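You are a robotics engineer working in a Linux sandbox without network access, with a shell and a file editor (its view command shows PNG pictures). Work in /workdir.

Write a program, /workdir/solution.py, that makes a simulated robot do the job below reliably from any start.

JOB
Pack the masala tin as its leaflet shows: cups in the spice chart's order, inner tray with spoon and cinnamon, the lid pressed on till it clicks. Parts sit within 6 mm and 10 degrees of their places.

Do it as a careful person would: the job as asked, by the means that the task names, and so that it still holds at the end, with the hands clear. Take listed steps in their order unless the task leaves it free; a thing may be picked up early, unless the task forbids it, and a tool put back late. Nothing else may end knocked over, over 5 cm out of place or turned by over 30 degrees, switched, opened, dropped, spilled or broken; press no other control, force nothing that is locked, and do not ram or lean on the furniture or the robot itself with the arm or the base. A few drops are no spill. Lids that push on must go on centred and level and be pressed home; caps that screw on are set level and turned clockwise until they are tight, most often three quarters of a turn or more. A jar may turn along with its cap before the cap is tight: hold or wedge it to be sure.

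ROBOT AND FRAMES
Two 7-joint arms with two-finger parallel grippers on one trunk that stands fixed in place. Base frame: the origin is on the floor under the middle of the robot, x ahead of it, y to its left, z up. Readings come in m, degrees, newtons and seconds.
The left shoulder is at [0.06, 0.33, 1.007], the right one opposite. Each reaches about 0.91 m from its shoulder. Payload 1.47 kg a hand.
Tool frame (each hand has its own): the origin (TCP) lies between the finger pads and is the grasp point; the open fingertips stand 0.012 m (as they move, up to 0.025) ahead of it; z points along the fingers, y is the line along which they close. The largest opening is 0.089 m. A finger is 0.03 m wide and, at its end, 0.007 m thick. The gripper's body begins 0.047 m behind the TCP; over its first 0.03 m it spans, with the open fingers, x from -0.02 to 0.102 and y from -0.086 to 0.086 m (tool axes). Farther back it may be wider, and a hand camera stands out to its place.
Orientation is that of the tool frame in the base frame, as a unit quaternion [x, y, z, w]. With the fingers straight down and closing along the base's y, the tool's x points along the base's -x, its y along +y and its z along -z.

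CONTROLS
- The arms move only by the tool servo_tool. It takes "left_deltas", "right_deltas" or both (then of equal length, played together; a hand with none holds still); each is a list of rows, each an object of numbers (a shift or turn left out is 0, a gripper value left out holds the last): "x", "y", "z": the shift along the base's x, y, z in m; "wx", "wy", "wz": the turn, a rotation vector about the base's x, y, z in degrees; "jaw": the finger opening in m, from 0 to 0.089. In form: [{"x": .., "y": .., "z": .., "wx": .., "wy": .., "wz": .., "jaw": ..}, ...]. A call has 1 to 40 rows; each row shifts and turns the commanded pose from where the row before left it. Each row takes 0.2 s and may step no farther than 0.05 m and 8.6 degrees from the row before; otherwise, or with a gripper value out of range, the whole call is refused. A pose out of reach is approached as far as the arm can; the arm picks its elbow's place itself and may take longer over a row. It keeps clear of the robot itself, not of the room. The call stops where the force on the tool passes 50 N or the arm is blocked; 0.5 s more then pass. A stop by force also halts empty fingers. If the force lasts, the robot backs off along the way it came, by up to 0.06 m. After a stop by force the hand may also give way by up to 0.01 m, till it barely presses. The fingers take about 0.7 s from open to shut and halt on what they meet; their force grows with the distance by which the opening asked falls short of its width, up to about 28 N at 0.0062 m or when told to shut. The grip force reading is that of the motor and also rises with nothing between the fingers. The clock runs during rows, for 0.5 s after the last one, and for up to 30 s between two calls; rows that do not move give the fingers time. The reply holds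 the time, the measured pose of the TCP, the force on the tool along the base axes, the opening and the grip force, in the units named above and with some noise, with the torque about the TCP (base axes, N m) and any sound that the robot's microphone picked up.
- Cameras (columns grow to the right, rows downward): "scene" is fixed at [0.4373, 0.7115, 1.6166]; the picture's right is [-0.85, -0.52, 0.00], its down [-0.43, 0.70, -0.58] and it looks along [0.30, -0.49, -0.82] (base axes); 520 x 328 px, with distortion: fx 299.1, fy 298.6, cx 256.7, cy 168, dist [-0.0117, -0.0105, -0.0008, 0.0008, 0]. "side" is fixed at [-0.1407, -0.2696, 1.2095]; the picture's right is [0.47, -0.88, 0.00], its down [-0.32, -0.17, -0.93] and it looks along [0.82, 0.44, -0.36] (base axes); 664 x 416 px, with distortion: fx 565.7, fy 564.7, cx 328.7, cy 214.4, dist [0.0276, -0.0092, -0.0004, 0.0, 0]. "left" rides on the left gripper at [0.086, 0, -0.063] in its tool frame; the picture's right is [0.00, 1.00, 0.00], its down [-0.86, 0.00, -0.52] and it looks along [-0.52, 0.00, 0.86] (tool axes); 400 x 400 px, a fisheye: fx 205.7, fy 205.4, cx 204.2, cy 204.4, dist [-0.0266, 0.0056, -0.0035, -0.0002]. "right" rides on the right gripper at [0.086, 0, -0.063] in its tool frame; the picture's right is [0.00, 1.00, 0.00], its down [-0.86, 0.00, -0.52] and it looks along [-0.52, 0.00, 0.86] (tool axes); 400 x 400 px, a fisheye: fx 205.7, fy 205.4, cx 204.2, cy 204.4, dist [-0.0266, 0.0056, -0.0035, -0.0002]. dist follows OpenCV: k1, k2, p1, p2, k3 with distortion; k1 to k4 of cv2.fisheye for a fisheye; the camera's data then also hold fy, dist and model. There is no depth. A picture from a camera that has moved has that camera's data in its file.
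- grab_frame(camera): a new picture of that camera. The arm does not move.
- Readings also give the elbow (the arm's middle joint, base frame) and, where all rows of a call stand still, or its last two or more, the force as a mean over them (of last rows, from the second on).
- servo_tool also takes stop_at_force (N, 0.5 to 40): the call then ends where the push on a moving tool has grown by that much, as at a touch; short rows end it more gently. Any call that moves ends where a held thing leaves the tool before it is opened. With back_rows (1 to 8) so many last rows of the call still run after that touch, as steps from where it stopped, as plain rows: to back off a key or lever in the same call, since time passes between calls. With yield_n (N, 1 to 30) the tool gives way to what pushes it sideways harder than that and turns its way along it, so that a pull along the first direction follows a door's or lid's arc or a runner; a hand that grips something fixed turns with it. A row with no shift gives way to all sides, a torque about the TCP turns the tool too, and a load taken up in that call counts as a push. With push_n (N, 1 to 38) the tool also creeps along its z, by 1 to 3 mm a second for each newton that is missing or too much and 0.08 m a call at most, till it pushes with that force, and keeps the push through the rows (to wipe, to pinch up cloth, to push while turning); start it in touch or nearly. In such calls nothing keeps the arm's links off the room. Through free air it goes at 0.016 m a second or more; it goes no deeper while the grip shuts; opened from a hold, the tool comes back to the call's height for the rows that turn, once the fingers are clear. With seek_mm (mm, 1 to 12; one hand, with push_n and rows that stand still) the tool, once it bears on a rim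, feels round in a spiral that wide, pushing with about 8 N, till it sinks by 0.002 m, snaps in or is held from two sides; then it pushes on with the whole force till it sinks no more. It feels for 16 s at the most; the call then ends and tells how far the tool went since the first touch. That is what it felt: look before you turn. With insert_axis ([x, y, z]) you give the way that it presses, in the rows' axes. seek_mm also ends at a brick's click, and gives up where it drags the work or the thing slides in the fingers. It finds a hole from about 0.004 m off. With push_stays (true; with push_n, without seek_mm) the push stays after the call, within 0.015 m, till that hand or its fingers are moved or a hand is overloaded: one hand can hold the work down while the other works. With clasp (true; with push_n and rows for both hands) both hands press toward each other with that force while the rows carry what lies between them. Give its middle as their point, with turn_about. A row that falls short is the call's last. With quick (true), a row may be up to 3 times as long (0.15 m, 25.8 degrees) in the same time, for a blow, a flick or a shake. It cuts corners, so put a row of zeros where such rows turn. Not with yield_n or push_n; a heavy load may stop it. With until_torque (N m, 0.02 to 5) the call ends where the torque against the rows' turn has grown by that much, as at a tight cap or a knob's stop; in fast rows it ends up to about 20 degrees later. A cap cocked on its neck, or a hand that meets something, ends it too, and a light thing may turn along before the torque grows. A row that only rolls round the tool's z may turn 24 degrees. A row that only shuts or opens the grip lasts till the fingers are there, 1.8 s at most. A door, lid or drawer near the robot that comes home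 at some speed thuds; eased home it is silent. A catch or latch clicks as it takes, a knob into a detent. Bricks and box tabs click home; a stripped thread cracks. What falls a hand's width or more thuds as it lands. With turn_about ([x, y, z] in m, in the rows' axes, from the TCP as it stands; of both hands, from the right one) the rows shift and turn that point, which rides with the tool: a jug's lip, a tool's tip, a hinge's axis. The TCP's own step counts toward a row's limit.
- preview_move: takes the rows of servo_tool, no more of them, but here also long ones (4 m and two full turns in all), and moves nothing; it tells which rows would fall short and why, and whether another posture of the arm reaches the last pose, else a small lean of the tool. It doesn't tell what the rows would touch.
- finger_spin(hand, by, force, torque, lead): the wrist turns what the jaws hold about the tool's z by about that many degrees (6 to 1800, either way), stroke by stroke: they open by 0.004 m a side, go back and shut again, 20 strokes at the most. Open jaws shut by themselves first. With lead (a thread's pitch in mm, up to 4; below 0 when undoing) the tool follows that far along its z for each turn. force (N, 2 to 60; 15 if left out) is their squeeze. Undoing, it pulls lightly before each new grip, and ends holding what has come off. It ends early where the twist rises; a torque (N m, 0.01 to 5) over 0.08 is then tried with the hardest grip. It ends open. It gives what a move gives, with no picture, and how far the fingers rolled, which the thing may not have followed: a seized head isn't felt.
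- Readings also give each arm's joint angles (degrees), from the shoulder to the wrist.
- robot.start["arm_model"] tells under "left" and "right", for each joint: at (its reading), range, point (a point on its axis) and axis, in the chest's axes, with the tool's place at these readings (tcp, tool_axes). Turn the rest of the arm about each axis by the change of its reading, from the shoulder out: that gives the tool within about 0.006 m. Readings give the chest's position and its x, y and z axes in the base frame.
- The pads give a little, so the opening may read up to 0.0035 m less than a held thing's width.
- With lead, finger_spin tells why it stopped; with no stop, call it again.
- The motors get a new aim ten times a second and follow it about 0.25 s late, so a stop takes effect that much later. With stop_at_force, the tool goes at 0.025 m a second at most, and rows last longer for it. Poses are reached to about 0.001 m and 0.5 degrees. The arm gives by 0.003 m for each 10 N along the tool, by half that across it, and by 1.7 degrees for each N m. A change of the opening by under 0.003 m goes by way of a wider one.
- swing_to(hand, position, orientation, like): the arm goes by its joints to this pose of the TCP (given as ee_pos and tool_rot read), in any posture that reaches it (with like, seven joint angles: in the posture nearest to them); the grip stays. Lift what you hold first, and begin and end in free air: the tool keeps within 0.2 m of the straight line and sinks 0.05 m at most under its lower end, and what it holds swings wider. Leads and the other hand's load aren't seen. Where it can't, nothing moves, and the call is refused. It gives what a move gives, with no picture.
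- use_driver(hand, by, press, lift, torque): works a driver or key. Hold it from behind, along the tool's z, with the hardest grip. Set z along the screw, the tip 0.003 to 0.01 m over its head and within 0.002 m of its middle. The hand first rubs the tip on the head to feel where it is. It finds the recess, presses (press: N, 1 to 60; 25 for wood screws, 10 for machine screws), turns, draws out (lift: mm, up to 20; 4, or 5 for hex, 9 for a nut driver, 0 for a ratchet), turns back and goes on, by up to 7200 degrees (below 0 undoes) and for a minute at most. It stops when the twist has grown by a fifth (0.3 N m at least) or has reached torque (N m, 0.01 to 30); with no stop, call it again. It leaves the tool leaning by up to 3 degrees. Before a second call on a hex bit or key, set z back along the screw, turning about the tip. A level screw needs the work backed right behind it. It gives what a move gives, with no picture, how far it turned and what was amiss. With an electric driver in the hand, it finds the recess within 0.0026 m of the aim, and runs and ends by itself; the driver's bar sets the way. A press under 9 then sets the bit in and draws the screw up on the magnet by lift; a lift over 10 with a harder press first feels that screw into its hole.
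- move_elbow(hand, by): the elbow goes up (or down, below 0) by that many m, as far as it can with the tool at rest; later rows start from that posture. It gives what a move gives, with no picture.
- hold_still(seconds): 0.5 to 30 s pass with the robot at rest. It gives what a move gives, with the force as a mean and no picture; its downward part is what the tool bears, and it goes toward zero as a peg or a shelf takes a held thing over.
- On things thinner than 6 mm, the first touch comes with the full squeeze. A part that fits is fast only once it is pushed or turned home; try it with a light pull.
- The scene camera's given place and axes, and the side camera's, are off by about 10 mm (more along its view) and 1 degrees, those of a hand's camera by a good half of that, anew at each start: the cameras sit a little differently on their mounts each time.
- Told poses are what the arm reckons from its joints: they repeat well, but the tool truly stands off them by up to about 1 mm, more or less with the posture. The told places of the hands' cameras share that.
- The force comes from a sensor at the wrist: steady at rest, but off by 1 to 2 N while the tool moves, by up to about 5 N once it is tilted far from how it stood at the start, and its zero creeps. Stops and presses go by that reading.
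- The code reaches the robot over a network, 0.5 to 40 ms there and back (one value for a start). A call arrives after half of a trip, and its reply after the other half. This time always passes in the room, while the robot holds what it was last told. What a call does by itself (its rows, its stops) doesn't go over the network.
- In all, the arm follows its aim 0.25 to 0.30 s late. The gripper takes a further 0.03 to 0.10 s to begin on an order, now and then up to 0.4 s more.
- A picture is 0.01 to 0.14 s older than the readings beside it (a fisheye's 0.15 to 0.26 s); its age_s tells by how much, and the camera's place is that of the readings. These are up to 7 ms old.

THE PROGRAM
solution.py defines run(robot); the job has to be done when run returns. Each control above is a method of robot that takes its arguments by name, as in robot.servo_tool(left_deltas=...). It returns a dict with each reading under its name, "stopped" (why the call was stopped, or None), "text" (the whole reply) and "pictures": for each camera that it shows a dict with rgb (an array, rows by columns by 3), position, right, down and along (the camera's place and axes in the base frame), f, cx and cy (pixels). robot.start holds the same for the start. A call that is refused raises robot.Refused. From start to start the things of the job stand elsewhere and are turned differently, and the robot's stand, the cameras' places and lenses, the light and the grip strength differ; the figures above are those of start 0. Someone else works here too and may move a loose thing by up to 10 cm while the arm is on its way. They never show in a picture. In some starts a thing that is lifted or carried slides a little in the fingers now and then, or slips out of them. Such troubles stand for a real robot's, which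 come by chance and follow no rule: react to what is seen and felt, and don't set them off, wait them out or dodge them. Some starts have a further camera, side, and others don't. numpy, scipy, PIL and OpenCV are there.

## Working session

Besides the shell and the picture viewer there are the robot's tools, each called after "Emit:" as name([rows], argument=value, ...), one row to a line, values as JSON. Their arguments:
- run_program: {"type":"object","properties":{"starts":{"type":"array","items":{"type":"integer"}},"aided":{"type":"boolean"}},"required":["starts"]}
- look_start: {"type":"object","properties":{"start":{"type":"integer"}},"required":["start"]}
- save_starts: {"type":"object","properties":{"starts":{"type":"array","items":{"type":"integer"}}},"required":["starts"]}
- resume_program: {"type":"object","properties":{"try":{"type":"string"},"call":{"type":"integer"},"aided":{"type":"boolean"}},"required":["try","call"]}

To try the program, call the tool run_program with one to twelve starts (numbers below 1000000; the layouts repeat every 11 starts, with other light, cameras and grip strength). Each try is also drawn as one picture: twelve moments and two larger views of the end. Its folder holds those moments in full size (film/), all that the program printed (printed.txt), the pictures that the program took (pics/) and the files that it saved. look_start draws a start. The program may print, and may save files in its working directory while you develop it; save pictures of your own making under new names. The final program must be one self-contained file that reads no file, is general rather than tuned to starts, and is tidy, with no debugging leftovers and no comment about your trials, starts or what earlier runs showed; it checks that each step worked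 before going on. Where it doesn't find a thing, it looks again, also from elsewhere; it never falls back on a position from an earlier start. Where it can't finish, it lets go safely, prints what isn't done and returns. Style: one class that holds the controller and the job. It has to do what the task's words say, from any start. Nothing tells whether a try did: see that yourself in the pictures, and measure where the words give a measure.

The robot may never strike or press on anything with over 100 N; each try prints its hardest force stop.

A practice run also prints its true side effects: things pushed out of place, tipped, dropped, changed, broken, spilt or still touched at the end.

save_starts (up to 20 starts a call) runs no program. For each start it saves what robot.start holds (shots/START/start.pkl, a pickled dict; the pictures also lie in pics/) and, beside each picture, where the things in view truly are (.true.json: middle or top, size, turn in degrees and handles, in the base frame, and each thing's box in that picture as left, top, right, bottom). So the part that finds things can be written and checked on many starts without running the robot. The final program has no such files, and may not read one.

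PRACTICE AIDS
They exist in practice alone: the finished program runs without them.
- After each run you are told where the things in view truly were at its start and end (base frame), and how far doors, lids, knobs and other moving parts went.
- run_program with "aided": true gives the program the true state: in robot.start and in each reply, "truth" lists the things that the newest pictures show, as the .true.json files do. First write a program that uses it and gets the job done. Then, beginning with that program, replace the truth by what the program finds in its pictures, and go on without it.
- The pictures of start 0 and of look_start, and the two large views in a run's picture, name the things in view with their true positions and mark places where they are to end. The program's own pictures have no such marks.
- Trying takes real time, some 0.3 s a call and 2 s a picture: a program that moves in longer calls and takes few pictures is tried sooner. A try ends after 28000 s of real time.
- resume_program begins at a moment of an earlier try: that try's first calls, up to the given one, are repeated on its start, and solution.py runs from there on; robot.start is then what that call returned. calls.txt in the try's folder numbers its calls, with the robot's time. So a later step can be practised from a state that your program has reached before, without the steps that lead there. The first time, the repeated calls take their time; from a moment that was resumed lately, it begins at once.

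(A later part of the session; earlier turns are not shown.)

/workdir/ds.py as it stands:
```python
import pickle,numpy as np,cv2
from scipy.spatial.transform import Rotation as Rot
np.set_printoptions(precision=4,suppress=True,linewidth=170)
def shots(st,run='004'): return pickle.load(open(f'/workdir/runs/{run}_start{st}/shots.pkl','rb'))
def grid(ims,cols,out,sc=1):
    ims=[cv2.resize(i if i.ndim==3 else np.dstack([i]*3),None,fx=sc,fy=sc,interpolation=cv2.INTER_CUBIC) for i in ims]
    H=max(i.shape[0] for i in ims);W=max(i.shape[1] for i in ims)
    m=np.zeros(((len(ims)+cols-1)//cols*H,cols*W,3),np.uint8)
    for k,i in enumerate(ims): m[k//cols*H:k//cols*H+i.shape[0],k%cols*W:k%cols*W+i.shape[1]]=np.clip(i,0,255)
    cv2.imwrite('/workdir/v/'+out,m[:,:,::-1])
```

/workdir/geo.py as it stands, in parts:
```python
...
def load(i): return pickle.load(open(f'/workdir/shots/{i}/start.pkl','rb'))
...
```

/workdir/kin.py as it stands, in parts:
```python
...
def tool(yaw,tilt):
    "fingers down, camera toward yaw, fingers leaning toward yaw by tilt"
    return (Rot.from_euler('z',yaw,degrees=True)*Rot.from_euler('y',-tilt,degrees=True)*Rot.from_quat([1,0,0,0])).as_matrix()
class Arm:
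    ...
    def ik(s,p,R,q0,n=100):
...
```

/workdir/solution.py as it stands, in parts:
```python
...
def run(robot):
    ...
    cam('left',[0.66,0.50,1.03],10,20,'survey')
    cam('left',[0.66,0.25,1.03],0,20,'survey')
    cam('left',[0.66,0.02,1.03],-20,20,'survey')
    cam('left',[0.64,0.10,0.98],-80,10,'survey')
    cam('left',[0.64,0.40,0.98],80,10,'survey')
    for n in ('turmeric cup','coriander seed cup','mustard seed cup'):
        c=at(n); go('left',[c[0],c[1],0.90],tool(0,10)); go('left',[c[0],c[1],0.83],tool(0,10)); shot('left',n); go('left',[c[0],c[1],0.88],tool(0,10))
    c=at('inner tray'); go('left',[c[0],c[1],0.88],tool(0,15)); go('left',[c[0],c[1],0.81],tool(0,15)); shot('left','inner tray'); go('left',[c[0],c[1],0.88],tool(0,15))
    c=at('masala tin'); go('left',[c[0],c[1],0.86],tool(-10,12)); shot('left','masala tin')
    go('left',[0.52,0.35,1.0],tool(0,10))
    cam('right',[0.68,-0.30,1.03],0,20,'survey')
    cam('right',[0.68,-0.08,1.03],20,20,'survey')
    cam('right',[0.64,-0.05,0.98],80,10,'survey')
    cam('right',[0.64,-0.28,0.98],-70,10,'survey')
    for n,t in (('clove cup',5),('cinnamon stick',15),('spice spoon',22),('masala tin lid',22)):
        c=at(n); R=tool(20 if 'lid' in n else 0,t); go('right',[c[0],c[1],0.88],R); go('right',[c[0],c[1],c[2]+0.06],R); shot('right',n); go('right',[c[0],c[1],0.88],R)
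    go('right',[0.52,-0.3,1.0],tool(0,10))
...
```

View /workdir/v/a.png

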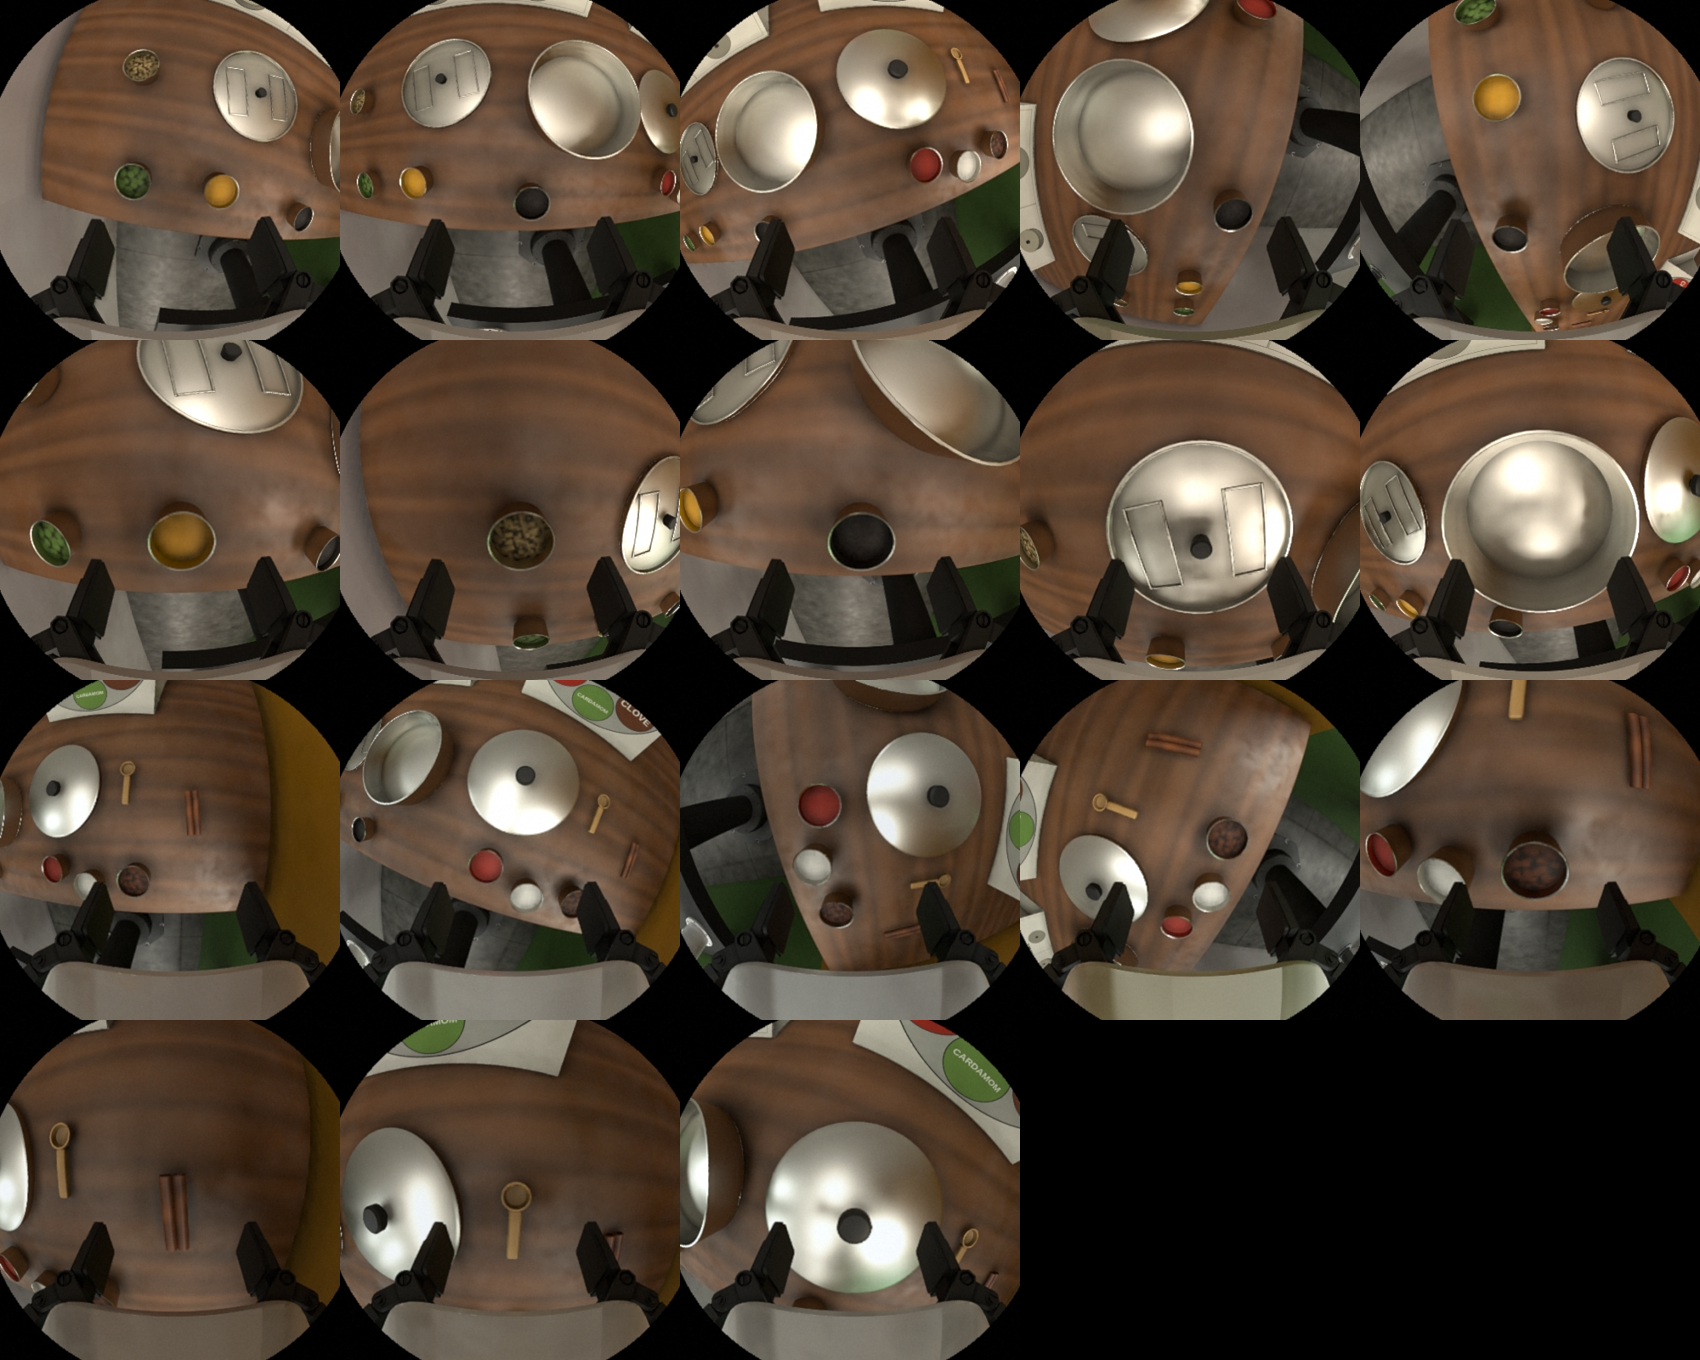

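```bash
cd /workdir; cat > per0.py <<'E'
import numpy as np, cv2
from scipy.spatial.transform import Rotation as Rot
def frame(p,corr=np.zeros(6)):
    R=np.column_stack([p['right'],p['down'],p['along']]); u,_,v=np.linalg.svd(R); R=u@v
    return np.array(p['position'])+R@corr[:3], R@Rot.from_rotvec(corr[3:]).as_matrix()
def project(p,P,corr=np.zeros(6)):
    c,R=frame(p,corr); Q=(P-c)@R
    r=np.hypot(Q[...,0],Q[...,1])+1e-12; t=np.arctan2(r,Q[...,2]); k=p['dist']; t2=t*t
    d=t*(1+t2*(k[0]+t2*(k[1]+t2*(k[2]+t2*k[3]))))/r
    return np.stack([p['f']*d*Q[...,0]+p['cx'],p['fy']*d*Q[...,1]+p['cy']],-1)
def sample(p,P,corr=np.zeros(6),img=None):
    uv=project(p,P,corr).astype(np.float32)
    return cv2.remap(p['rgb'].astype(np.float32) if img is None else img,uv[...,0],uv[...,1],cv2.INTER_CUBIC)
def ortho(p,c,z,half,res,corr=np.zeros(6),yaw=0):
    g=np.arange(half,-half-1e-9,-res); X,Y=np.meshgrid(g,g,indexing='ij'); a=np.radians(yaw)
    return sample(p,np.stack([c[0]+X*np.cos(a)-Y*np.sin(a),c[1]+X*np.sin(a)+Y*np.cos(a),np.full_like(X,z)],-1),corr)
E
python3 -c "
from ds import *; from per0 import *
ims=[]
for st in (0,2,5,7,8,14):
  S=shots(st)
  for k,n in ((5,'turmeric cup'),(6,'coriander seed cup'),(7,'mustard seed cup'),(14,'clove cup'),(12,'salt cup'),(0,'cardamom cup'),(0,'coriander seed cup'),(10,'clove cup')):
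    ims.append(1.3*ortho(S[k][2],S[k][4][n]['centre'],0.776,0.05,0.0005))
grid(ims,8,'a.png')"
```

```text
(no output)
```

View /workdir/v/a.png

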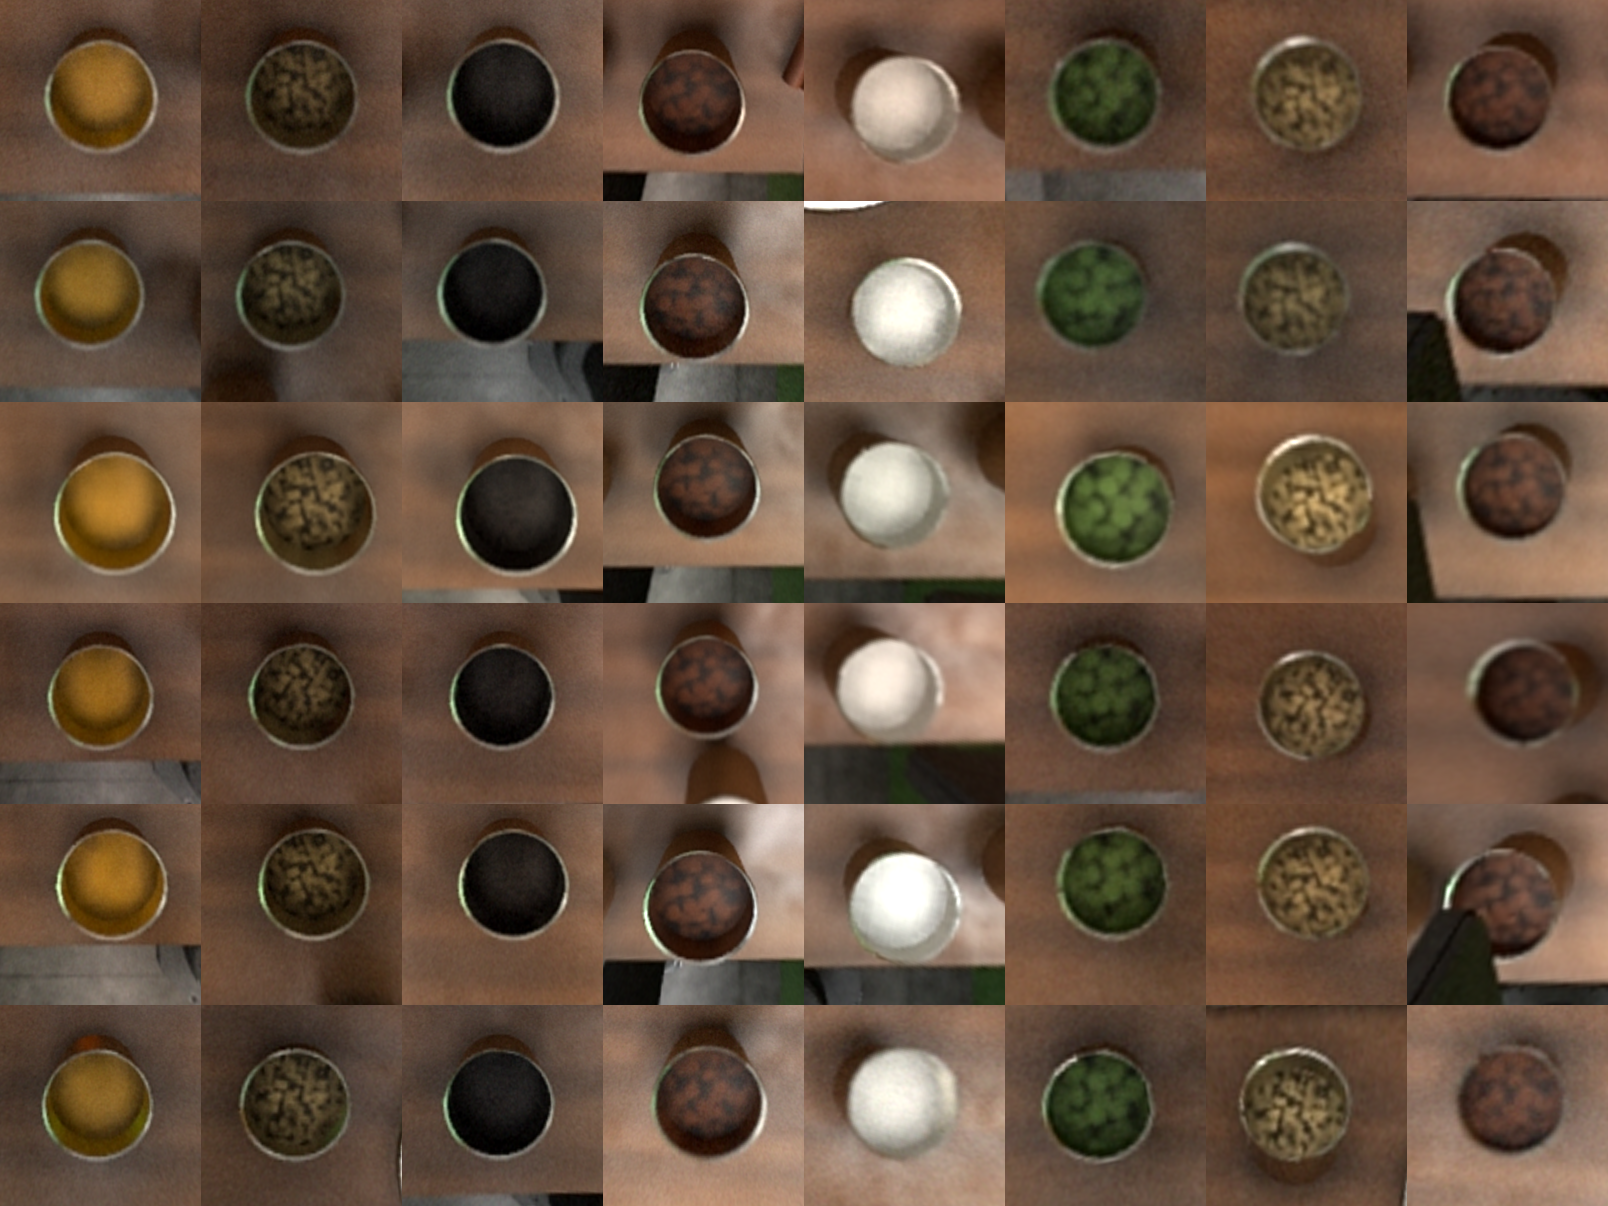

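```bash
cd /workdir; cat > cal0.py <<'E'
from ds import *; from per0 import *
from scipy.optimize import least_squares
from scipy.ndimage import gaussian_filter1d, map_coordinates
def logimg(p):
    if 'log' not in p: p['log']=np.log(p['rgb'].astype(np.float32)@np.array([.2,.4,.4],np.float32)+12)
    return p['log']
def ring(p,xy,z,r,reach,corr,n=72):
    a=np.linspace(0,2*np.pi,n,endpoint=False); N=np.stack([np.cos(a),np.sin(a)],1)
    c,R=frame(p,corr); px=np.linalg.norm(c-[*xy,z])/205; step=px/3
    xy=np.array(xy[:2],float)
    for rch in (reach,2*px):
        s=np.arange(-int(rch*1.8/step)-10,int(rch*1.8/step)+11)*step
        P=np.concatenate([xy+N[:,None]*(r+s)[None,:,None],np.full((n,len(s),1),z)],-1)
        I=sample(p,P,corr,logimg(p)); uv=project(p,P[:,len(s)//2],corr)
        ok=(np.hypot(uv[:,0]-200,uv[:,1]-200)<205)&(uv.min(1)>3)&(uv.max(1)<396)&(uv[:,1]<330)&~((uv[:,1]>230)&(np.abs(uv[:,0]-204)>55))
        D=-gaussian_filter1d(I,3.0,axis=1,order=2)*9*ok[:,None]
        g=np.linspace(-rch,rch,21); gr=np.linspace(-rch,rch,9)*0.6
        DX,DY,DR=np.meshgrid(g,g,gr,indexing='ij')
        off=DX[...,None]*N[:,0]+DY[...,None]*N[:,1]+DR[...,None]
        sc=np.clip(D,-0.03,0.08)[np.arange(n),np.rint((off-s[0])/step).astype(int)].mean(-1)
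        k=np.unravel_index(sc.argmax(),sc.shape); o=off[k]; best=sc[k]
        xy=xy+[DX[k],DY[k]]; r=r+DR[k]
    pts=[]
    for i in range(n):
        j=int(round((o[i]-s[0])/step)); w=D[i,j-4:j+5]; m=w.argmax()
        if 0<m<8 and w[m]>0.02:
            d=0.5*(w[m-1]-w[m+1])/(w[m-1]-2*w[m]+w[m+1]); pts.append(P[i,j-4+m]+np.r_[N[i],0]*d*step)
    return xy,r,best,project(p,np.array(pts).reshape(-1,3),corr)
def camrays(p,uv):
    x=(uv-[p['cx'],p['cy']])/[p['f'],p['fy']]; d=np.hypot(*x.T); t=d.copy(); k=p['dist']
    for _ in range(8): t2=t*t; t=d/(1+t2*(k[0]+t2*(k[1]+t2*(k[2]+t2*k[3]))))
    return np.c_[x*(np.sin(t)/d)[:,None],np.cos(t)]
def calib(st,h,verbose=True,run='004'):
    S=[s for s in shots(st,run) if s[1]==h]; corr=np.zeros(6)
    for it in range(2):
        obs=[]
        for k,(nm,_,p,rd,T) in enumerate(S):
            for n,t in T.items():
                if 'cup' in n and 'salt' not in n: z,r,kind=0.776,0.0265,0
                elif n=='masala tin': z,r,kind=0.802,0.089,1
                else: continue
                c,R=frame(p,corr); v=np.r_[t['centre'][:2],z]-c; uv=project(p,v+c,corr)
                if -v[2]/np.linalg.norm(v)<0.65 or np.hypot(uv[0]-200,uv[1]-200)>170 or uv[1]>260: continue
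                xy,rr,sc,uv=ring(p,t['centre'][:2],z,r,0.014 if it==0 else 0.004,corr)
                if sc>0.025 and len(uv)>35: obs.append((k,n,kind,camrays(p,uv)))
        names=sorted({o[1] for o in obs})
        def res(x,split=False):
            out=[]
            for k,n,kind,d in obs:
                c,R=frame(S[k][2],x[:6]); v=d@R.T; z=(0.7755,0.8015)[kind]; t=(z-c[2])/v[:,2]; Q=c[:2]+v[:,:2]*t[:,None]
                i=names.index(n); out.append((np.linalg.norm(Q-x[8+2*i:10+2*i],axis=1)-x[6+kind])/t*205)
            return out if split else np.concatenate(out+[x[:3]/0.006*3,x[3:6]/0.01*3])
        x0=np.r_[corr,0.0265,0.089,np.concatenate([S[0][4][n]['centre'][:2] for n in names])]
        o=least_squares(res,x0,loss='soft_l1',f_scale=0.3,x_scale=0.001); corr=o.x[:6]
    if verbose:
        print(st,h,len(obs),'corr mm',corr[:3]*1e3,'deg',np.degrees(corr[3:]),'r',o.x[6:8]*1e3,'rms',np.median(np.abs(o.fun)).round(3))
        print('   err',np.round((o.x[8:]-x0[8:])*1e3,1))
    return corr
if __name__=='__main__':
    C={(st,h):calib(st,h) for st in (0,2,5,7,8,14) for h in ('left','right')}
    pickle.dump(C,open('corr.pkl','wb'))
E
time python3 cal0.py
```

```text
Traceback (most recent call last):
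  File "/workdir/cal0.py", line 60, in <module>
    C={(st,h):calib(st,h) for st in (0,2,5,7,8,14) for h in ('left','right')}
              ~~~~~^^^^^^
  File "/workdir/cal0.py", line 44, in calib
    xy,rr,sc,uv=ring(p,t['centre'][:2],z,r,0.014 if it==0 else 0.004,corr)
                ~~~~^^^^^^^^^^^^^^^^^^^^^^^^^^^^^^^^^^^^^^^^^^^^^^^^^^^^^^
  File "/workdir/cal0.py", line 20, in ring
    sc=np.clip(D,-0.03,0.08)[np.arange(n),np.rint((off-s[0])/step).astype(int)].mean(-1)
       ~~~~~~~~~~~~~~~~~~~~~^^^^^^^^^^^^^^^^^^^^^^^^^^^^^^^^^^^^^^^^^^^^^^^^^^^
IndexError: index 226 is out of bounds for axis 1 with size 225

real	0m0.877s
user	0m0.812s
sys	0m0.181s
```

```bash
cd /workdir; sed -i 's/rch\*1.8/rch*2.1/g' cal0.py; time python3 cal0.py
```

```text
0 left 17 corr mm [-0.5679  4.0412  3.6398] deg [ 0.1171 -0.2534 -0.1806] r [26.6807 88.2224] rms 0.194
   err [-1.   0.5 -0.4  2.1 -2.1  0.8 -1.4  1.4 -1.6  1.  -2.1  0.8]
0 right 5 corr mm [ 5.8957 -2.5848 -5.0559] deg [-0.2997 -0.0784 -0.2588] r [ 26.731 136.665] rms 0.172
   err [-0.2 -0.6 -0.7  0.1]
2 left 20 corr mm [ 2.2431  2.6314 -2.1605] deg [-0.0459  0.9142 -0.4127] r [26.8157 88.6304] rms 0.199
   err [ 0.1 -0.  -0.   0.7 -0.5 -0.3 -0.5  0.5 -0.3  0.8  0.3  0.5 -0.2  0.6]
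2 right 4 corr mm [ 5.2354 -2.796  -2.9658] deg [-0.3327 -0.1016 -0.0218] r [26.7394 87.9534] rms 0.174
   err [-0.6  0.5 -1.9 -0.4]
5 left 15 corr mm [-4.4481 -1.2194 11.5982] deg [ 0.2783 -0.2078  0.1415] r [26.7785 88.2994] rms 0.23
   err [-1.  -2.  -1.7 -0.4 -1.1 -1.6 -1.5 -0.8 -1.8 -1.2 -1.3 -1.4]
5 right 6 corr mm [-0.9892  5.5477 -3.4967] deg [0.0216 0.0917 0.0064] r [26.9194 90.7989] rms 0.209
   err [-0.8 -0.1 -0.1 -1. ]
7 left 21 corr mm [-0.1814  2.0052 -7.0131] deg [0.1212 0.0567 0.2566] r [26.8126 88.5136] rms 0.206
   err [-0.   0.  -0.3  0.3 -0.3  0.5  0.5 -0.  -0.2  0.4  0.1  0.4 -0.1 -0.1]
7 right 6 corr mm [-0.8022  5.8757 -9.1207] deg [-0.4011 -0.1603  0.5524] r [27.0188 93.9952] rms 0.249
   err [-1.6 -0.1 -1.3 -0.4]
8 left 17 corr mm [-6.1596  9.1137  3.0203] deg [0.059  0.0765 0.3256] r [26.9037 88.5524] rms 0.229
   err [ 0.8 -0.  -0.2  0.9  0.   0.6  0.3 -0.1  0.3  0.   0.   0.8 -0.1  0.1]
8 right 7 corr mm [-0.4321 -2.0237  2.0668] deg [-0.2183  0.2496  0.1057] r [26.9544 88.6207] rms 0.132
   err [-0.5  1.8  0.4  1.2 -0.1  1.9]
14 left 16 corr mm [-0.9259 -0.0565  0.7619] deg [-0.2046  0.7606  0.6915] r [26.7573 88.3076] rms 0.176
   err [-0.6  1.   0.2  1.1 -0.5  1.2 -0.5  0.9  0.3  0.9 -0.6  0.6]
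14 right 6 corr mm [-1.2954  1.4897  4.948 ] deg [-0.1152 -0.0006 -0.1748] r [ 26.7749 101.8195] rms 0.265
   err [ 0.1 -0.8 -0.4 -1.1]
real	0m7.195s
user	0m9.289s
sys	0m0.919s
```

```bash
cd /workdir; python3 -c "
from ds import *; from per0 import *
C=pickle.load(open('corr.pkl','rb'))
def gridl(im,half,res):
    im=np.clip(im,0,255).astype(np.uint8).copy()
    for v in np.arange(-0.1,0.101,0.01):
        k=int(round((half-v)/res))
        if 0<=k<im.shape[0]:
            L=14 if abs(round(v*100))%5==0 else 6
            im[k,:L]=(0,255,255);im[:L,k]=(0,255,255);im[k,-L:]=(0,255,255);im[-L:,k]=(0,255,255)
    return im
ims=[]
for st in (2,5,8):
  S=shots(st); t=S[8][4]['inner tray']
  ims.append(gridl(ortho(S[8][2],t['centre'],0.743,0.1,0.0004,C[st,'left'],t['yaw']+90),0.1,0.0004))
st=8;S=shots(st)
for k,n,z,h in ((15,'cinnamon stick',0.747,0.05),(16,'spice spoon',0.749,0.05),(17,'masala tin lid',0.752,0.1)):
  t=S[k][4][n]; ims.append(gridl(1.3*ortho(S[k][2],t['centre'],z,h,h/250,C[st,'right'],t['yaw']+90),h,h/250))
grid(ims,3,'a.png')"
```

```text
(no output)
```

View /workdir/v/a.png

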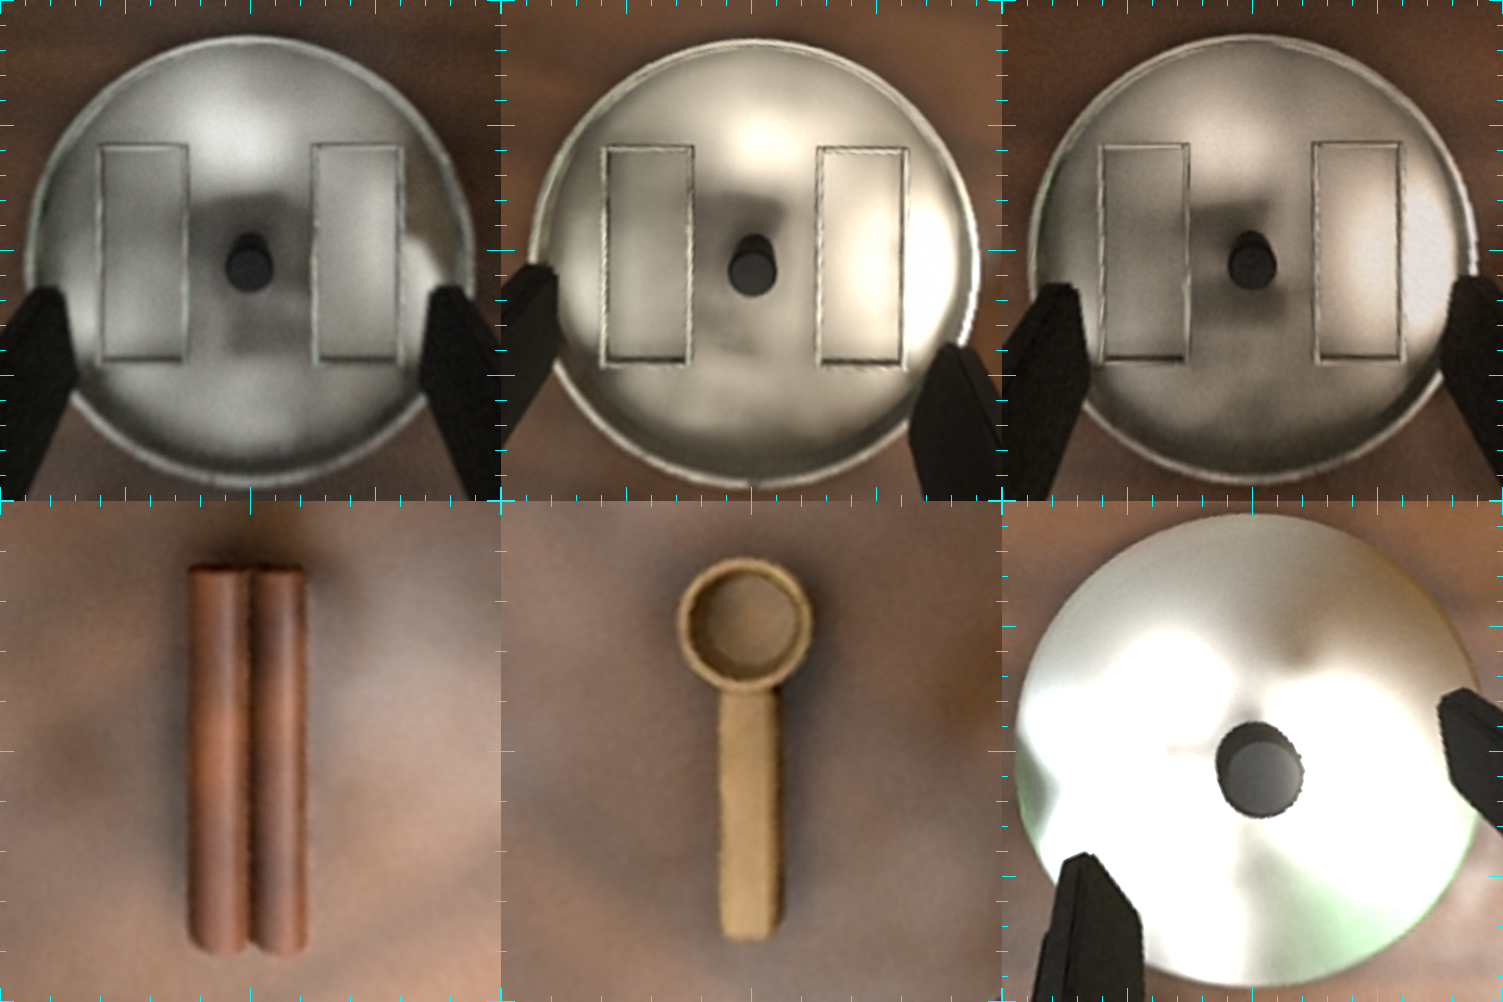

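```bash
cd /workdir; cat > xp.py <<'E'
import pickle
np.set_printoptions(precision=4,suppress=True,linewidth=170)
def tiplen(g): 
    y=0.0355-(0.089-g)/2; return 0.012+np.sqrt(0.055**2-y*y)-0.042
class X:
    def __init__(s,robot):
        s.r=robot; st=robot.start; s.last=st; s.T={}; s.shots=[]; s.note(st)
        s.arms={h:Arm(st,h) for h in ('left','right')} if 'arm_model' in st else None
        s.cmd={h:s.pose(h) for h in ('left','right')}
    def pose(s,h): return np.array(s.last[h+'_ee_pos']),Rot.from_quat(s.last[h+'_tool_rot']).as_matrix()
    def note(s,r):
        tr=r.get('truth') or []
        if isinstance(tr,dict): tr=tr.get('things',[])
        for t in tr: s.T[t['name']]=t
    def at(s,n): return np.array(s.T[n]['centre'])
    def go(s,h,p,R=None,jaw=None,step=0.03,still=2,**kw):
        p0,R0=s.cmd[h]; R=R0 if R is None else R; p=np.array(p,float)
        d=p-p0;w=Rot.from_matrix(R@R0.T).as_rotvec(degrees=True)
        n=int(max(1,np.ceil(np.linalg.norm(d)/step),np.ceil(np.linalg.norm(w)/8)))
        row=dict(zip(('x','y','z','wx','wy','wz'),map(float,np.r_[d,w]/n)))
        if jaw is not None: row['jaw']=jaw
        r=s.r.servo_tool(**{h+'_deltas':[row]*n+[{}]*still},**kw); s.last=r
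        e=np.array(r[h+'_ee_pos'])-p
        s.cmd[h]=(p,R)
        if np.linalg.norm(e)>0.003 or r['stopped']: print('  !',h,p,r[h+'_ee_pos'],r['stopped'],r[h+'_joint angles']); s.cmd[h]=s.pose(h)
        extra=[l for l in r['text'].split('\n') if 'sound' in l or 'click' in l or 'thud' in l]
        if extra: print('  ',extra)
        return r
    def jaw(s,h,g,n=3): 
        r=s.r.servo_tool(**{h+'_deltas':[{'jaw':g}]+[{}]*n}); s.last=r
        extra=[l for l in r['text'].split('\n') if 'sound' in l or 'click' in l or 'thud' in l]
        if extra: print('  ',extra)
        return r
    def swing(s,h,p,R):
        q,e=s.arms[h].ik(np.array(p),R,[0,30,0,100,0,50,0])
        s.last=s.r.swing_to(hand=h,position=list(p),orientation=Rot.from_matrix(R).as_quat().tolist(),like=q.tolist()); s.cmd[h]=(np.array(p),R)
    def shot(s,c,name=''):
        r=s.r.grab_frame(camera=c); s.note(r); s.shots.append((name,c,r['pictures'][c],{k:v for k,v in s.last.items() if k not in('pictures','text','truth')},dict(s.T)))
    def st(s,h): 
        r=s.last; return f"pos {np.array(r[h+'_ee_pos'])} F {r.get(h+'_mean force',r[h+'_force'])} tq {r[h+'_wrist_torque']} gap {r[h+'_finger_gap']} gf {r[h+'_gripper_force']}"
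    def save(s): pickle.dump(s.shots,open('shots.pkl','wb'))
E
(cat kin.py xp.py; cat <<'E'
def run(robot):
    x=X(robot); L='left'
    x.swing(L,[0.52,0.3,1.0],tool(0,10)); x.swing('right',[0.52,-0.3,1.0],tool(0,10))
    for i in range(4):
        x.last=robot.hold_still(seconds=0.5); x.shot(L); print(x.st(L),x.last['left_tool_rot'],x.shots[-1][2]['position'],x.shots[-1][2]['along']) if i<4 else 0
    for g in (0.089,0.055,0.012):
        x.go(L,[0.54,0.17,0.85],tool(0,0),g); x.go(L,[0.54,0.17,0.775]); print(x.st(L))
        x.go(L,[0.54,0.17,0.745],step=0.002,stop_at_force=3); print(g,'tip',x.last['left_ee_pos'][2]-0.74,tiplen(g),x.st(L))
    x.go(L,[0.54,0.17,0.87],jaw=0.06)
    for depth in (0.005,0.012,0.02,0.027,0.034,0.042,0.05):
        c=x.at('masala tin'); z=0.802-depth+tiplen(0.06)
        sg=1 if c[1]<0.155 else -1
        x.go(L,[c[0],c[1],0.87]); x.go(L,[c[0],c[1],z]); x.go(L,[c[0],c[1]+sg*0.055,z],step=0.004); y=x.last['left_ee_pos'][1]; f=x.st(L)
        x.go(L,[c[0],c[1],z]); x.go(L,[c[0],c[1],0.87]); x.shot(L); c2=x.at('masala tin')
        print('depth',depth,'thickness',0.0875-sg*(y-c2[1])-0.03,c2,f)
E
) > solution.py
```

```text
(no output)
```

Emit:
run_program(starts=[0], aided=true)

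```text
start 0: the program ran to its end; ended at 100 s after 62 calls; force stops 0; side effects: none; picture: runs/005_start0/film.png
truly, at the start (base frame, m): masala tin middle [0.706, 0.155, 0.771], turned -97.0 degrees; salt cup middle [0.578, -0.148, 0.758], turned -80.0 degrees; turmeric cup middle [0.582, 0.409, 0.758], turned -75.0 degrees; mustard seed cup middle [0.595, 0.323, 0.758], turned -72.0 degrees; chilli powder cup middle [0.613, -0.006, 0.758], turned -87.0 degrees; cardamom cup middle [0.558, 0.54, 0.758], turned -63.0 degrees; clove cup middle [0.573, -0.233, 0.758], turned -73.0 degrees; coriander seed cup middle [0.735, 0.549, 0.758], turned -84.0 degrees; inner tray middle [0.758, 0.388, 0.749], turned -97.0 degrees; spice spoon middle [0.73, -0.221, 0.745], turned -116.0 degrees; cinnamon stick middle [0.598, -0.315, 0.746], turned -114.0 degrees; masala tin lid middle [0.772, -0.073, 0.759], turned -91.0 degrees
truly, at the end (base frame, m): masala tin middle [0.709, 0.143, 0.771], turned -98.0 degrees; salt cup middle [0.578, -0.148, 0.758], turned -80.0 degrees; turmeric cup middle [0.582, 0.409, 0.758], turned -75.0 degrees; mustard seed cup middle [0.595, 0.323, 0.758], turned -72.0 degrees; chilli powder cup middle [0.613, -0.006, 0.758], turned -87.0 degrees; cardamom cup middle [0.558, 0.54, 0.758], turned -63.0 degrees; clove cup middle [0.573, -0.233, 0.758], turned -73.0 degrees; coriander seed cup middle [0.735, 0.549, 0.758], turned -84.0 degrees; inner tray middle [0.758, 0.388, 0.749], turned -97.0 degrees; spice spoon middle [0.73, -0.221, 0.745], turned -116.0 degrees; cinnamon stick middle [0.598, -0.315, 0.746], turned -114.0 degrees; masala tin lid middle [0.772, -0.073, 0.759], turned -91.0 degrees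; masala leaflet middle [1.02, 0.336, 0.873], turned -101.0 degrees; spice chart middle [1.037, -0.11, 0.873], turned -118.0 degrees
0.7747] F [0.15, -0.3, -0.19] tq [0.05, -0.04, 0.0] gap 0.0889 gf 0.0
  ! left [0.54  0.17  0.745] [0.5401, 0.1694, 0.7516] stopped in row 15 (left hand): the force on the tool changed by as much as was asked; the commanded pose now lies on the row's line, as far along as the tool got [12.8, 27.2, 5.6, 120.0, -4.6, 33.2, 21.7]
0.089 tip 0.011600000000000055 0.012008927622589934 pos [0.5401 0.1694 0.7516] F [-0.3, -0.2, 0.3] tq [0.04, -0.03, 0.01] gap 0.0889 gf 0.0
pos [0.5401 0.171  0.775 ] F [0.15, -0.38, -0.2] tq [0.03, -0.03, -0.02] gap 0.0549 gf 0.2
  ! left [0.54  0.17  0.745] [0.5402, 0.1705, 0.7614] stopped in row 10 (left hand): the force on the tool changed by as much as was asked; the commanded pose now lies on the row's line, as far along as the tool got [12.7, 25.7, 5.7, 120.4, -4.4, 34.0, 21.5]
0.055 tip 0.021399999999999975 0.021795270054320588 pos [0.5402 0.1705 0.7614] F [-0.1, -0.2, 0.4] tq [0.07, 0.01, 0.01] gap 0.0549 gf 0.3
pos [0.5399 0.1698 0.7744] F [0.24, -0.26, -0.32] tq [0.01, -0.03, -0.01] gap 0.012 gf 0.1
  ! left [0.54  0.17  0.745] [0.5399, 0.1695, 0.7644] stopped in row 8 (left hand): the force on the tool changed by as much as was asked; the commanded pose now lies on the row's line, as far along as the tool got [12.8, 25.4, 5.7, 120.2, -4.3, 34.7, 21.5]
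0.012 tip 0.024399999999999977 0.02491812087098392 pos [0.5399 0.1695 0.7644] F [-0.1, 0.0, 0.6] tq [0.01, -0.02, 0.0] gap 0.012 gf 0.1
depth 0.005 thickness 0.009300000000000003 [0.707 0.149 0.771] pos [0.706  0.1008 0.8181] F [-0.29, 0.6, -0.09] tq [-0.03, 0.0, -0.01] gap 0.0595 gf 0.2
depth 0.012 thickness 0.014100000000000001 [0.707 0.161 0.771] pos [0.7073 0.2044 0.811 ] F [0.22, -1.39, 0.37] tq [0.05, -0.01, -0.01] gap 0.0595 gf 0.1
depth 0.02 thickness 0.015200000000000005 [0.707 0.149 0.771] pos [0.7071 0.1067 0.8024] F [-0.1, 1.11, 0.41] tq [-0.02, 0.01, -0.01] gap 0.0595 gf 0.1
depth 0.027 thickness 0.014100000000000001 [0.708 0.161 0.771] pos [0.707  0.2044 0.7959] F [-0.07, -0.38, 0.04] tq [0.03, 0.01, 0.0] gap 0.0595 gf 0.2
depth 0.034 thickness 0.0155 [0.708 0.149 0.771] pos [0.708  0.107  0.7888] F [-0.06, 0.84, 0.38] tq [0.01, -0.02, -0.02] gap 0.0595 gf 0.1
depth 0.042 thickness 0.01369999999999999 [0.709 0.161 0.771] pos [0.7086 0.2048 0.7816] F [0.11, -1.01, 1.53] tq [0.12, -0.03, -0.02] gap 0.0595 gf 0.2
depth 0.05 thickness 0.02120000000000001 [0.709 0.143 0.771] pos [0.7102 0.1067 0.7754] F [-1.07, 2.17, 4.31] tq [-0.26, -0.08, -0.05] gap 0.0595 gf 0.1
```

```bash
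cd /workdir; cat $(ls -d runs/* | tail -1)/printed.txt | cut -c1-260
```

```text
pos [0.5199 0.3001 1.    ] F [-0.18, -0.36, -0.24] tq [0.04, -0.03, 0.01] gap 0.0889 gf 0.0 [0.996, -0.002, 0.086, -0.001] [0.594  0.3002 1.0773] [-0.3619  0.0023 -0.9322]
pos [0.5199 0.3001 1.    ] F [-0.14, -0.34, -0.14] tq [0.04, -0.01, 0.01] gap 0.0889 gf 0.0 [0.996, -0.002, 0.086, -0.001] [0.594  0.3002 1.0773] [-0.3619  0.0023 -0.9322]
pos [0.5199 0.3001 1.    ] F [-0.11, -0.32, -0.13] tq [0.05, -0.04, 0.01] gap 0.0889 gf 0.1 [0.996, -0.002, 0.086, -0.001] [0.594  0.3002 1.0773] [-0.3619  0.0023 -0.9322]
pos [0.5199 0.3001 1.    ] F [-0.11, -0.24, -0.14] tq [0.02, -0.04, 0.0] gap 0.0889 gf 0.1 [0.996, -0.002, 0.086, -0.001] [0.594  0.3002 1.0773] [-0.3619  0.0023 -0.9322]
pos [0.5401 0.1697 0.7747] F [0.15, -0.3, -0.19] tq [0.05, -0.04, 0.0] gap 0.0889 gf 0.0
  ! left [0.54  0.17  0.745] [0.5401, 0.1694, 0.7516] stopped in row 15 (left hand): the force on the tool changed by as much as was asked; the commanded pose now lies on the row's line, as far along as the tool got [12.8, 27.2, 5.6, 120.0, -4.6, 33.2, 21.7]
0.089 tip 0.011600000000000055 0.012008927622589934 pos [0.5401 0.1694 0.7516] F [-0.3, -0.2, 0.3] tq [0.04, -0.03, 0.01] gap 0.0889 gf 0.0
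pos [0.5401 0.171  0.775 ] F [0.15, -0.38, -0.2] tq [0.03, -0.03, -0.02] gap 0.0549 gf 0.2
  ! left [0.54  0.17  0.745] [0.5402, 0.1705, 0.7614] stopped in row 10 (left hand): the force on the tool changed by as much as was asked; the commanded pose now lies on the row's line, as far along as the tool got [12.7, 25.7, 5.7, 120.4, -4.4, 34.0, 21.5]
0.055 tip 0.021399999999999975 0.021795270054320588 pos [0.5402 0.1705 0.7614] F [-0.1, -0.2, 0.4] tq [0.07, 0.01, 0.01] gap 0.0549 gf 0.3
pos [0.5399 0.1698 0.7744] F [0.24, -0.26, -0.32] tq [0.01, -0.03, -0.01] gap 0.012 gf 0.1
  ! left [0.54  0.17  0.745] [0.5399, 0.1695, 0.7644] stopped in row 8 (left hand): the force on the tool changed by as much as was asked; the commanded pose now lies on the row's line, as far along as the tool got [12.8, 25.4, 5.7, 120.2, -4.3, 34.7, 21.5]
0.012 tip 0.024399999999999977 0.02491812087098392 pos [0.5399 0.1695 0.7644] F [-0.1, 0.0, 0.6] tq [0.01, -0.02, 0.0] gap 0.012 gf 0.1
depth 0.005 thickness 0.009300000000000003 [0.707 0.149 0.771] pos [0.706  0.1008 0.8181] F [-0.29, 0.6, -0.09] tq [-0.03, 0.0, -0.01] gap 0.0595 gf 0.2
depth 0.012 thickness 0.014100000000000001 [0.707 0.161 0.771] pos [0.7073 0.2044 0.811 ] F [0.22, -1.39, 0.37] tq [0.05, -0.01, -0.01] gap 0.0595 gf 0.1
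depth 0.02 thickness 0.015200000000000005 [0.707 0.149 0.771] pos [0.7071 0.1067 0.8024] F [-0.1, 1.11, 0.41] tq [-0.02, 0.01, -0.01] gap 0.0595 gf 0.1
depth 0.027 thickness 0.014100000000000001 [0.708 0.161 0.771] pos [0.707  0.2044 0.7959] F [-0.07, -0.38, 0.04] tq [0.03, 0.01, 0.0] gap 0.0595 gf 0.2
depth 0.034 thickness 0.0155 [0.708 0.149 0.771] pos [0.708  0.107  0.7888] F [-0.06, 0.84, 0.38] tq [0.01, -0.02, -0.02] gap 0.0595 gf 0.1
depth 0.042 thickness 0.01369999999999999 [0.709 0.161 0.771] pos [0.7086 0.2048 0.7816] F [0.11, -1.01, 1.53] tq [0.12, -0.03, -0.02] gap 0.0595 gf 0.2
depth 0.05 thickness 0.02120000000000001 [0.709 0.143 0.771] pos [0.7102 0.1067 0.7754] F [-1.07, 2.17, 4.31] tq [-0.26, -0.08, -0.05] gap 0.0595 gf 0.1
```

```bash
cd /workdir; cat > aid1.py <<'E'
SH={'left':np.array([0.06,0.33,1.007]),'right':np.array([0.06,-0.33,1.007])}
def stretch(h,p,R):
    v=p-0.247*R[:,2]-SH[h]; a=v@R[:,2]; return np.hypot(a,np.sqrt(v@v-a*a)-0.076)
def head(h,p): return np.degrees(np.arctan2(p[1]-SH[h][1],p[0]-SH[h][0]))
def need(h,poses):
    for t in range(0,40):
        if all(stretch(h,np.array(p),tool(y,t))<0.632 for p,y in poses): return t
    return 99
def run(robot):
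    x=X(robot); L='left'; Rr='right'
    x.swing(L,[0.52,0.3,1.0],tool(0,10)); x.swing(Rr,[0.52,-0.3,1.0],tool(0,10))
    def tcp(tip,R,g): return np.array(tip)-R[:,2]*(tiplen(g)-0.0004)
    def pick(h,n,xy,ztip,yaw,tilt,g,w,lift):
        R=tool(yaw,tilt); p=tcp([xy[0],xy[1],ztip],R,w)
        x.go(h,[p[0],p[1],0.88],R,g); x.go(h,p+[0,0,0.045]); x.shot(h,'pre '+n); x.go(h,p,step=0.012)
        x.jaw(h,0.0); print('grip',n,tilt,x.st(h)); x.go(h,p+[0,0,lift],step=0.015); print('   lifted',x.st(h)); x.shot(h,'held '+n); print('   ',x.at(n),x.T[n]['tilt'],x.T[n]['yaw'])
        return p
    def relay(n,ztip,yaw,w,g,spot,yaw2):
        c=x.at(n); t=need(Rr,[([c[0],c[1],0.86],yaw)])
        low=0.015*np.sin(np.radians(t)) if w<0.04 else 0
        p=pick(Rr,n,c,ztip+low,yaw,t,g,w,0.05); R=tool(yaw2,t); q=tcp([spot[0],spot[1],ztip+low],R,w)
        x.go(Rr,q+[0,0,0.05],R,step=0.02); x.go(Rr,q+[0,0,0.0005],step=0.01); x.jaw(Rr,g); x.go(Rr,q+[0,0,0.06]); x.shot(Rr,'relayed '+n); print('relayed',x.at(n),x.T[n]['yaw'])
        x.go(Rr,[0.55,-0.35,0.95],tool(0,10))
    def away(): x.go(L,[0.58,0.35,0.92],tool(0,10))
    for n,phi,yaw in (('chilli powder cup',120,-60),('mustard seed cup',60,58),('turmeric cup',0,0),('salt cup',None,-25),('coriander seed cup',-60,-58),('clove cup',-120,60),('cardamom cup',180,0)):
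        tin=x.at('masala tin'); goal=tin[:2]+(0 if phi is None else 0.0575*np.array([np.cos(np.radians(phi)),np.sin(np.radians(phi))]))
        if 'clove' in n: away(); relay(n,0.76,0,0.055,0.08,[0.58,-0.03],20)
        c=x.at(n); yp=head(L,c); t=need(L,[([c[0],c[1],0.86],yp),([goal[0],goal[1],0.855],yaw)])
        d=0.009; pick(L,n,c,0.776-d,yp,t,0.075,0.055,0.075)
        R=tool(yaw,t); zt=0.7775-d if 'chilli' in n else 0.7775+0.0015+0.015*np.sin(np.radians(t))
        q=tcp([goal[0],goal[1],zt],R,0.055); top=tcp([goal[0],goal[1],0.81+0.036-d],R,0.055)
        x.go(L,top,R,step=0.02); x.shot(L,'over '+n); print('   over',x.at(n)[:2]-goal,x.at(n)[2],x.T[n]['tilt'],x.st(L))
        x.go(L,q,step=0.005,stop_at_force=4); x.shot(L,'down '+n); print('   down',x.at(n)[:2]-goal,x.at(n)[2],x.st(L))
        x.jaw(L,0.061); x.go(L,top+[0,0,0.01],step=0.015); x.shot(L,'after '+n); print('   after',x.at(n)[:2]-goal,x.at(n)[2],x.T[n]['tilt'],'tin',x.at('masala tin'))
    tin=x.at('masala tin'); n='inner tray'; c=x.at(n); yp=x.T[n]['yaw']+90
    t=need(L,[([c[0],c[1],0.86],yp),([tin[0],tin[1],0.86],0)]); low=0.015*np.sin(np.radians(t))
    pick(L,n,c,0.746+low,yp,t,0.04,0.016,0.07); R=tool(0,t); q=tcp([tin[0],tin[1],0.746+low+0.0375],R,0.016)
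    x.go(L,q+[0,0,0.0325],R,step=0.02); x.shot(L,'over '+n); print('   over',x.at(n)-tin,x.T[n]['tilt'])
    x.go(L,q-[0,0,0.003],step=0.004,stop_at_force=4); print(x.st(L)); x.jaw(L,0.03); x.go(L,q+[0,0,0.06]); x.shot(L,'after '+n); print('   after',x.at(n)-tin,x.T[n]['tilt'],x.T[n]['yaw'])
    for n,side,w in (('cinnamon stick',-1,0.023),('spice spoon',1,0.011)):
        away(); relay(n,0.7415,x.T[n]['yaw']+90,w,0.045,[0.58,-0.03],0)
        tr=x.at('inner tray'); ty=x.T['inner tray']['yaw']+90; goal=tr[:2]+side*0.042*np.array([-np.sin(np.radians(ty)),np.cos(np.radians(ty))])
        c=x.at(n); yp=x.T[n]['yaw']+90; t=need(L,[([c[0],c[1],0.86],yp),([goal[0],goal[1],0.85],ty)]); zt=0.742+0.015*np.sin(np.radians(t))
        pick(L,n,c,zt,yp,t,0.045,w,0.075); R=tool(ty,t); q=tcp([goal[0],goal[1],zt+0.04],R,w)
        x.go(L,q+[0,0,0.035],R,step=0.02); x.shot(L,'over '+n); x.go(L,q-[0,0,0.003],step=0.004,stop_at_force=3); print(x.st(L)); x.jaw(L,w+0.008); x.go(L,q+[0,0,0.06]); x.shot(L,'after '+n); print('   after',x.at(n)[:2]-goal,x.at(n)[2],x.T[n]['tilt'],x.T[n]['yaw'])
    n='masala tin lid'; away(); relay(n,0.762,head(Rr,x.at(n)),0.028,0.05,[0.605,-0.06],25)
    c=x.at(n); tin=x.at('masala tin'); yp=head(L,c); y2=head(L,tin); t=need(L,[([c[0],c[1],0.87],yp),([tin[0],tin[1],0.87],y2)]); zt=0.762+0.015*np.sin(np.radians(t))
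    pick(L,n,c,zt,yp,t,0.05,0.028,0.07); R=tool(y2,t); q=tcp([tin[0],tin[1],zt+0.062],R,0.028)
    x.go(L,q+[0,0,0.008],R,step=0.02); x.shot(L,'over '+n); print('   over',x.at(n)-tin,x.T[n]['tilt'])
    for f in (3,6,10,10,10):
        r=x.go(L,q-[0,0,0.03],step=0.002,stop_at_force=f); x.shot(L,'press'); print(f,x.st(L),x.at(n)-x.at('masala tin'),x.T[n]['tilt'])
    print(r['text'])
    x.jaw(L,0.05); x.go(L,q+[0,0,0.05]); x.shot(L,'end'); print(x.at(n)-x.at('masala tin'),x.T[n]['tilt']); away()
    x.save()
E
cat kin.py xp.py aid1.py > solution.py
```

```text
(no output)
```

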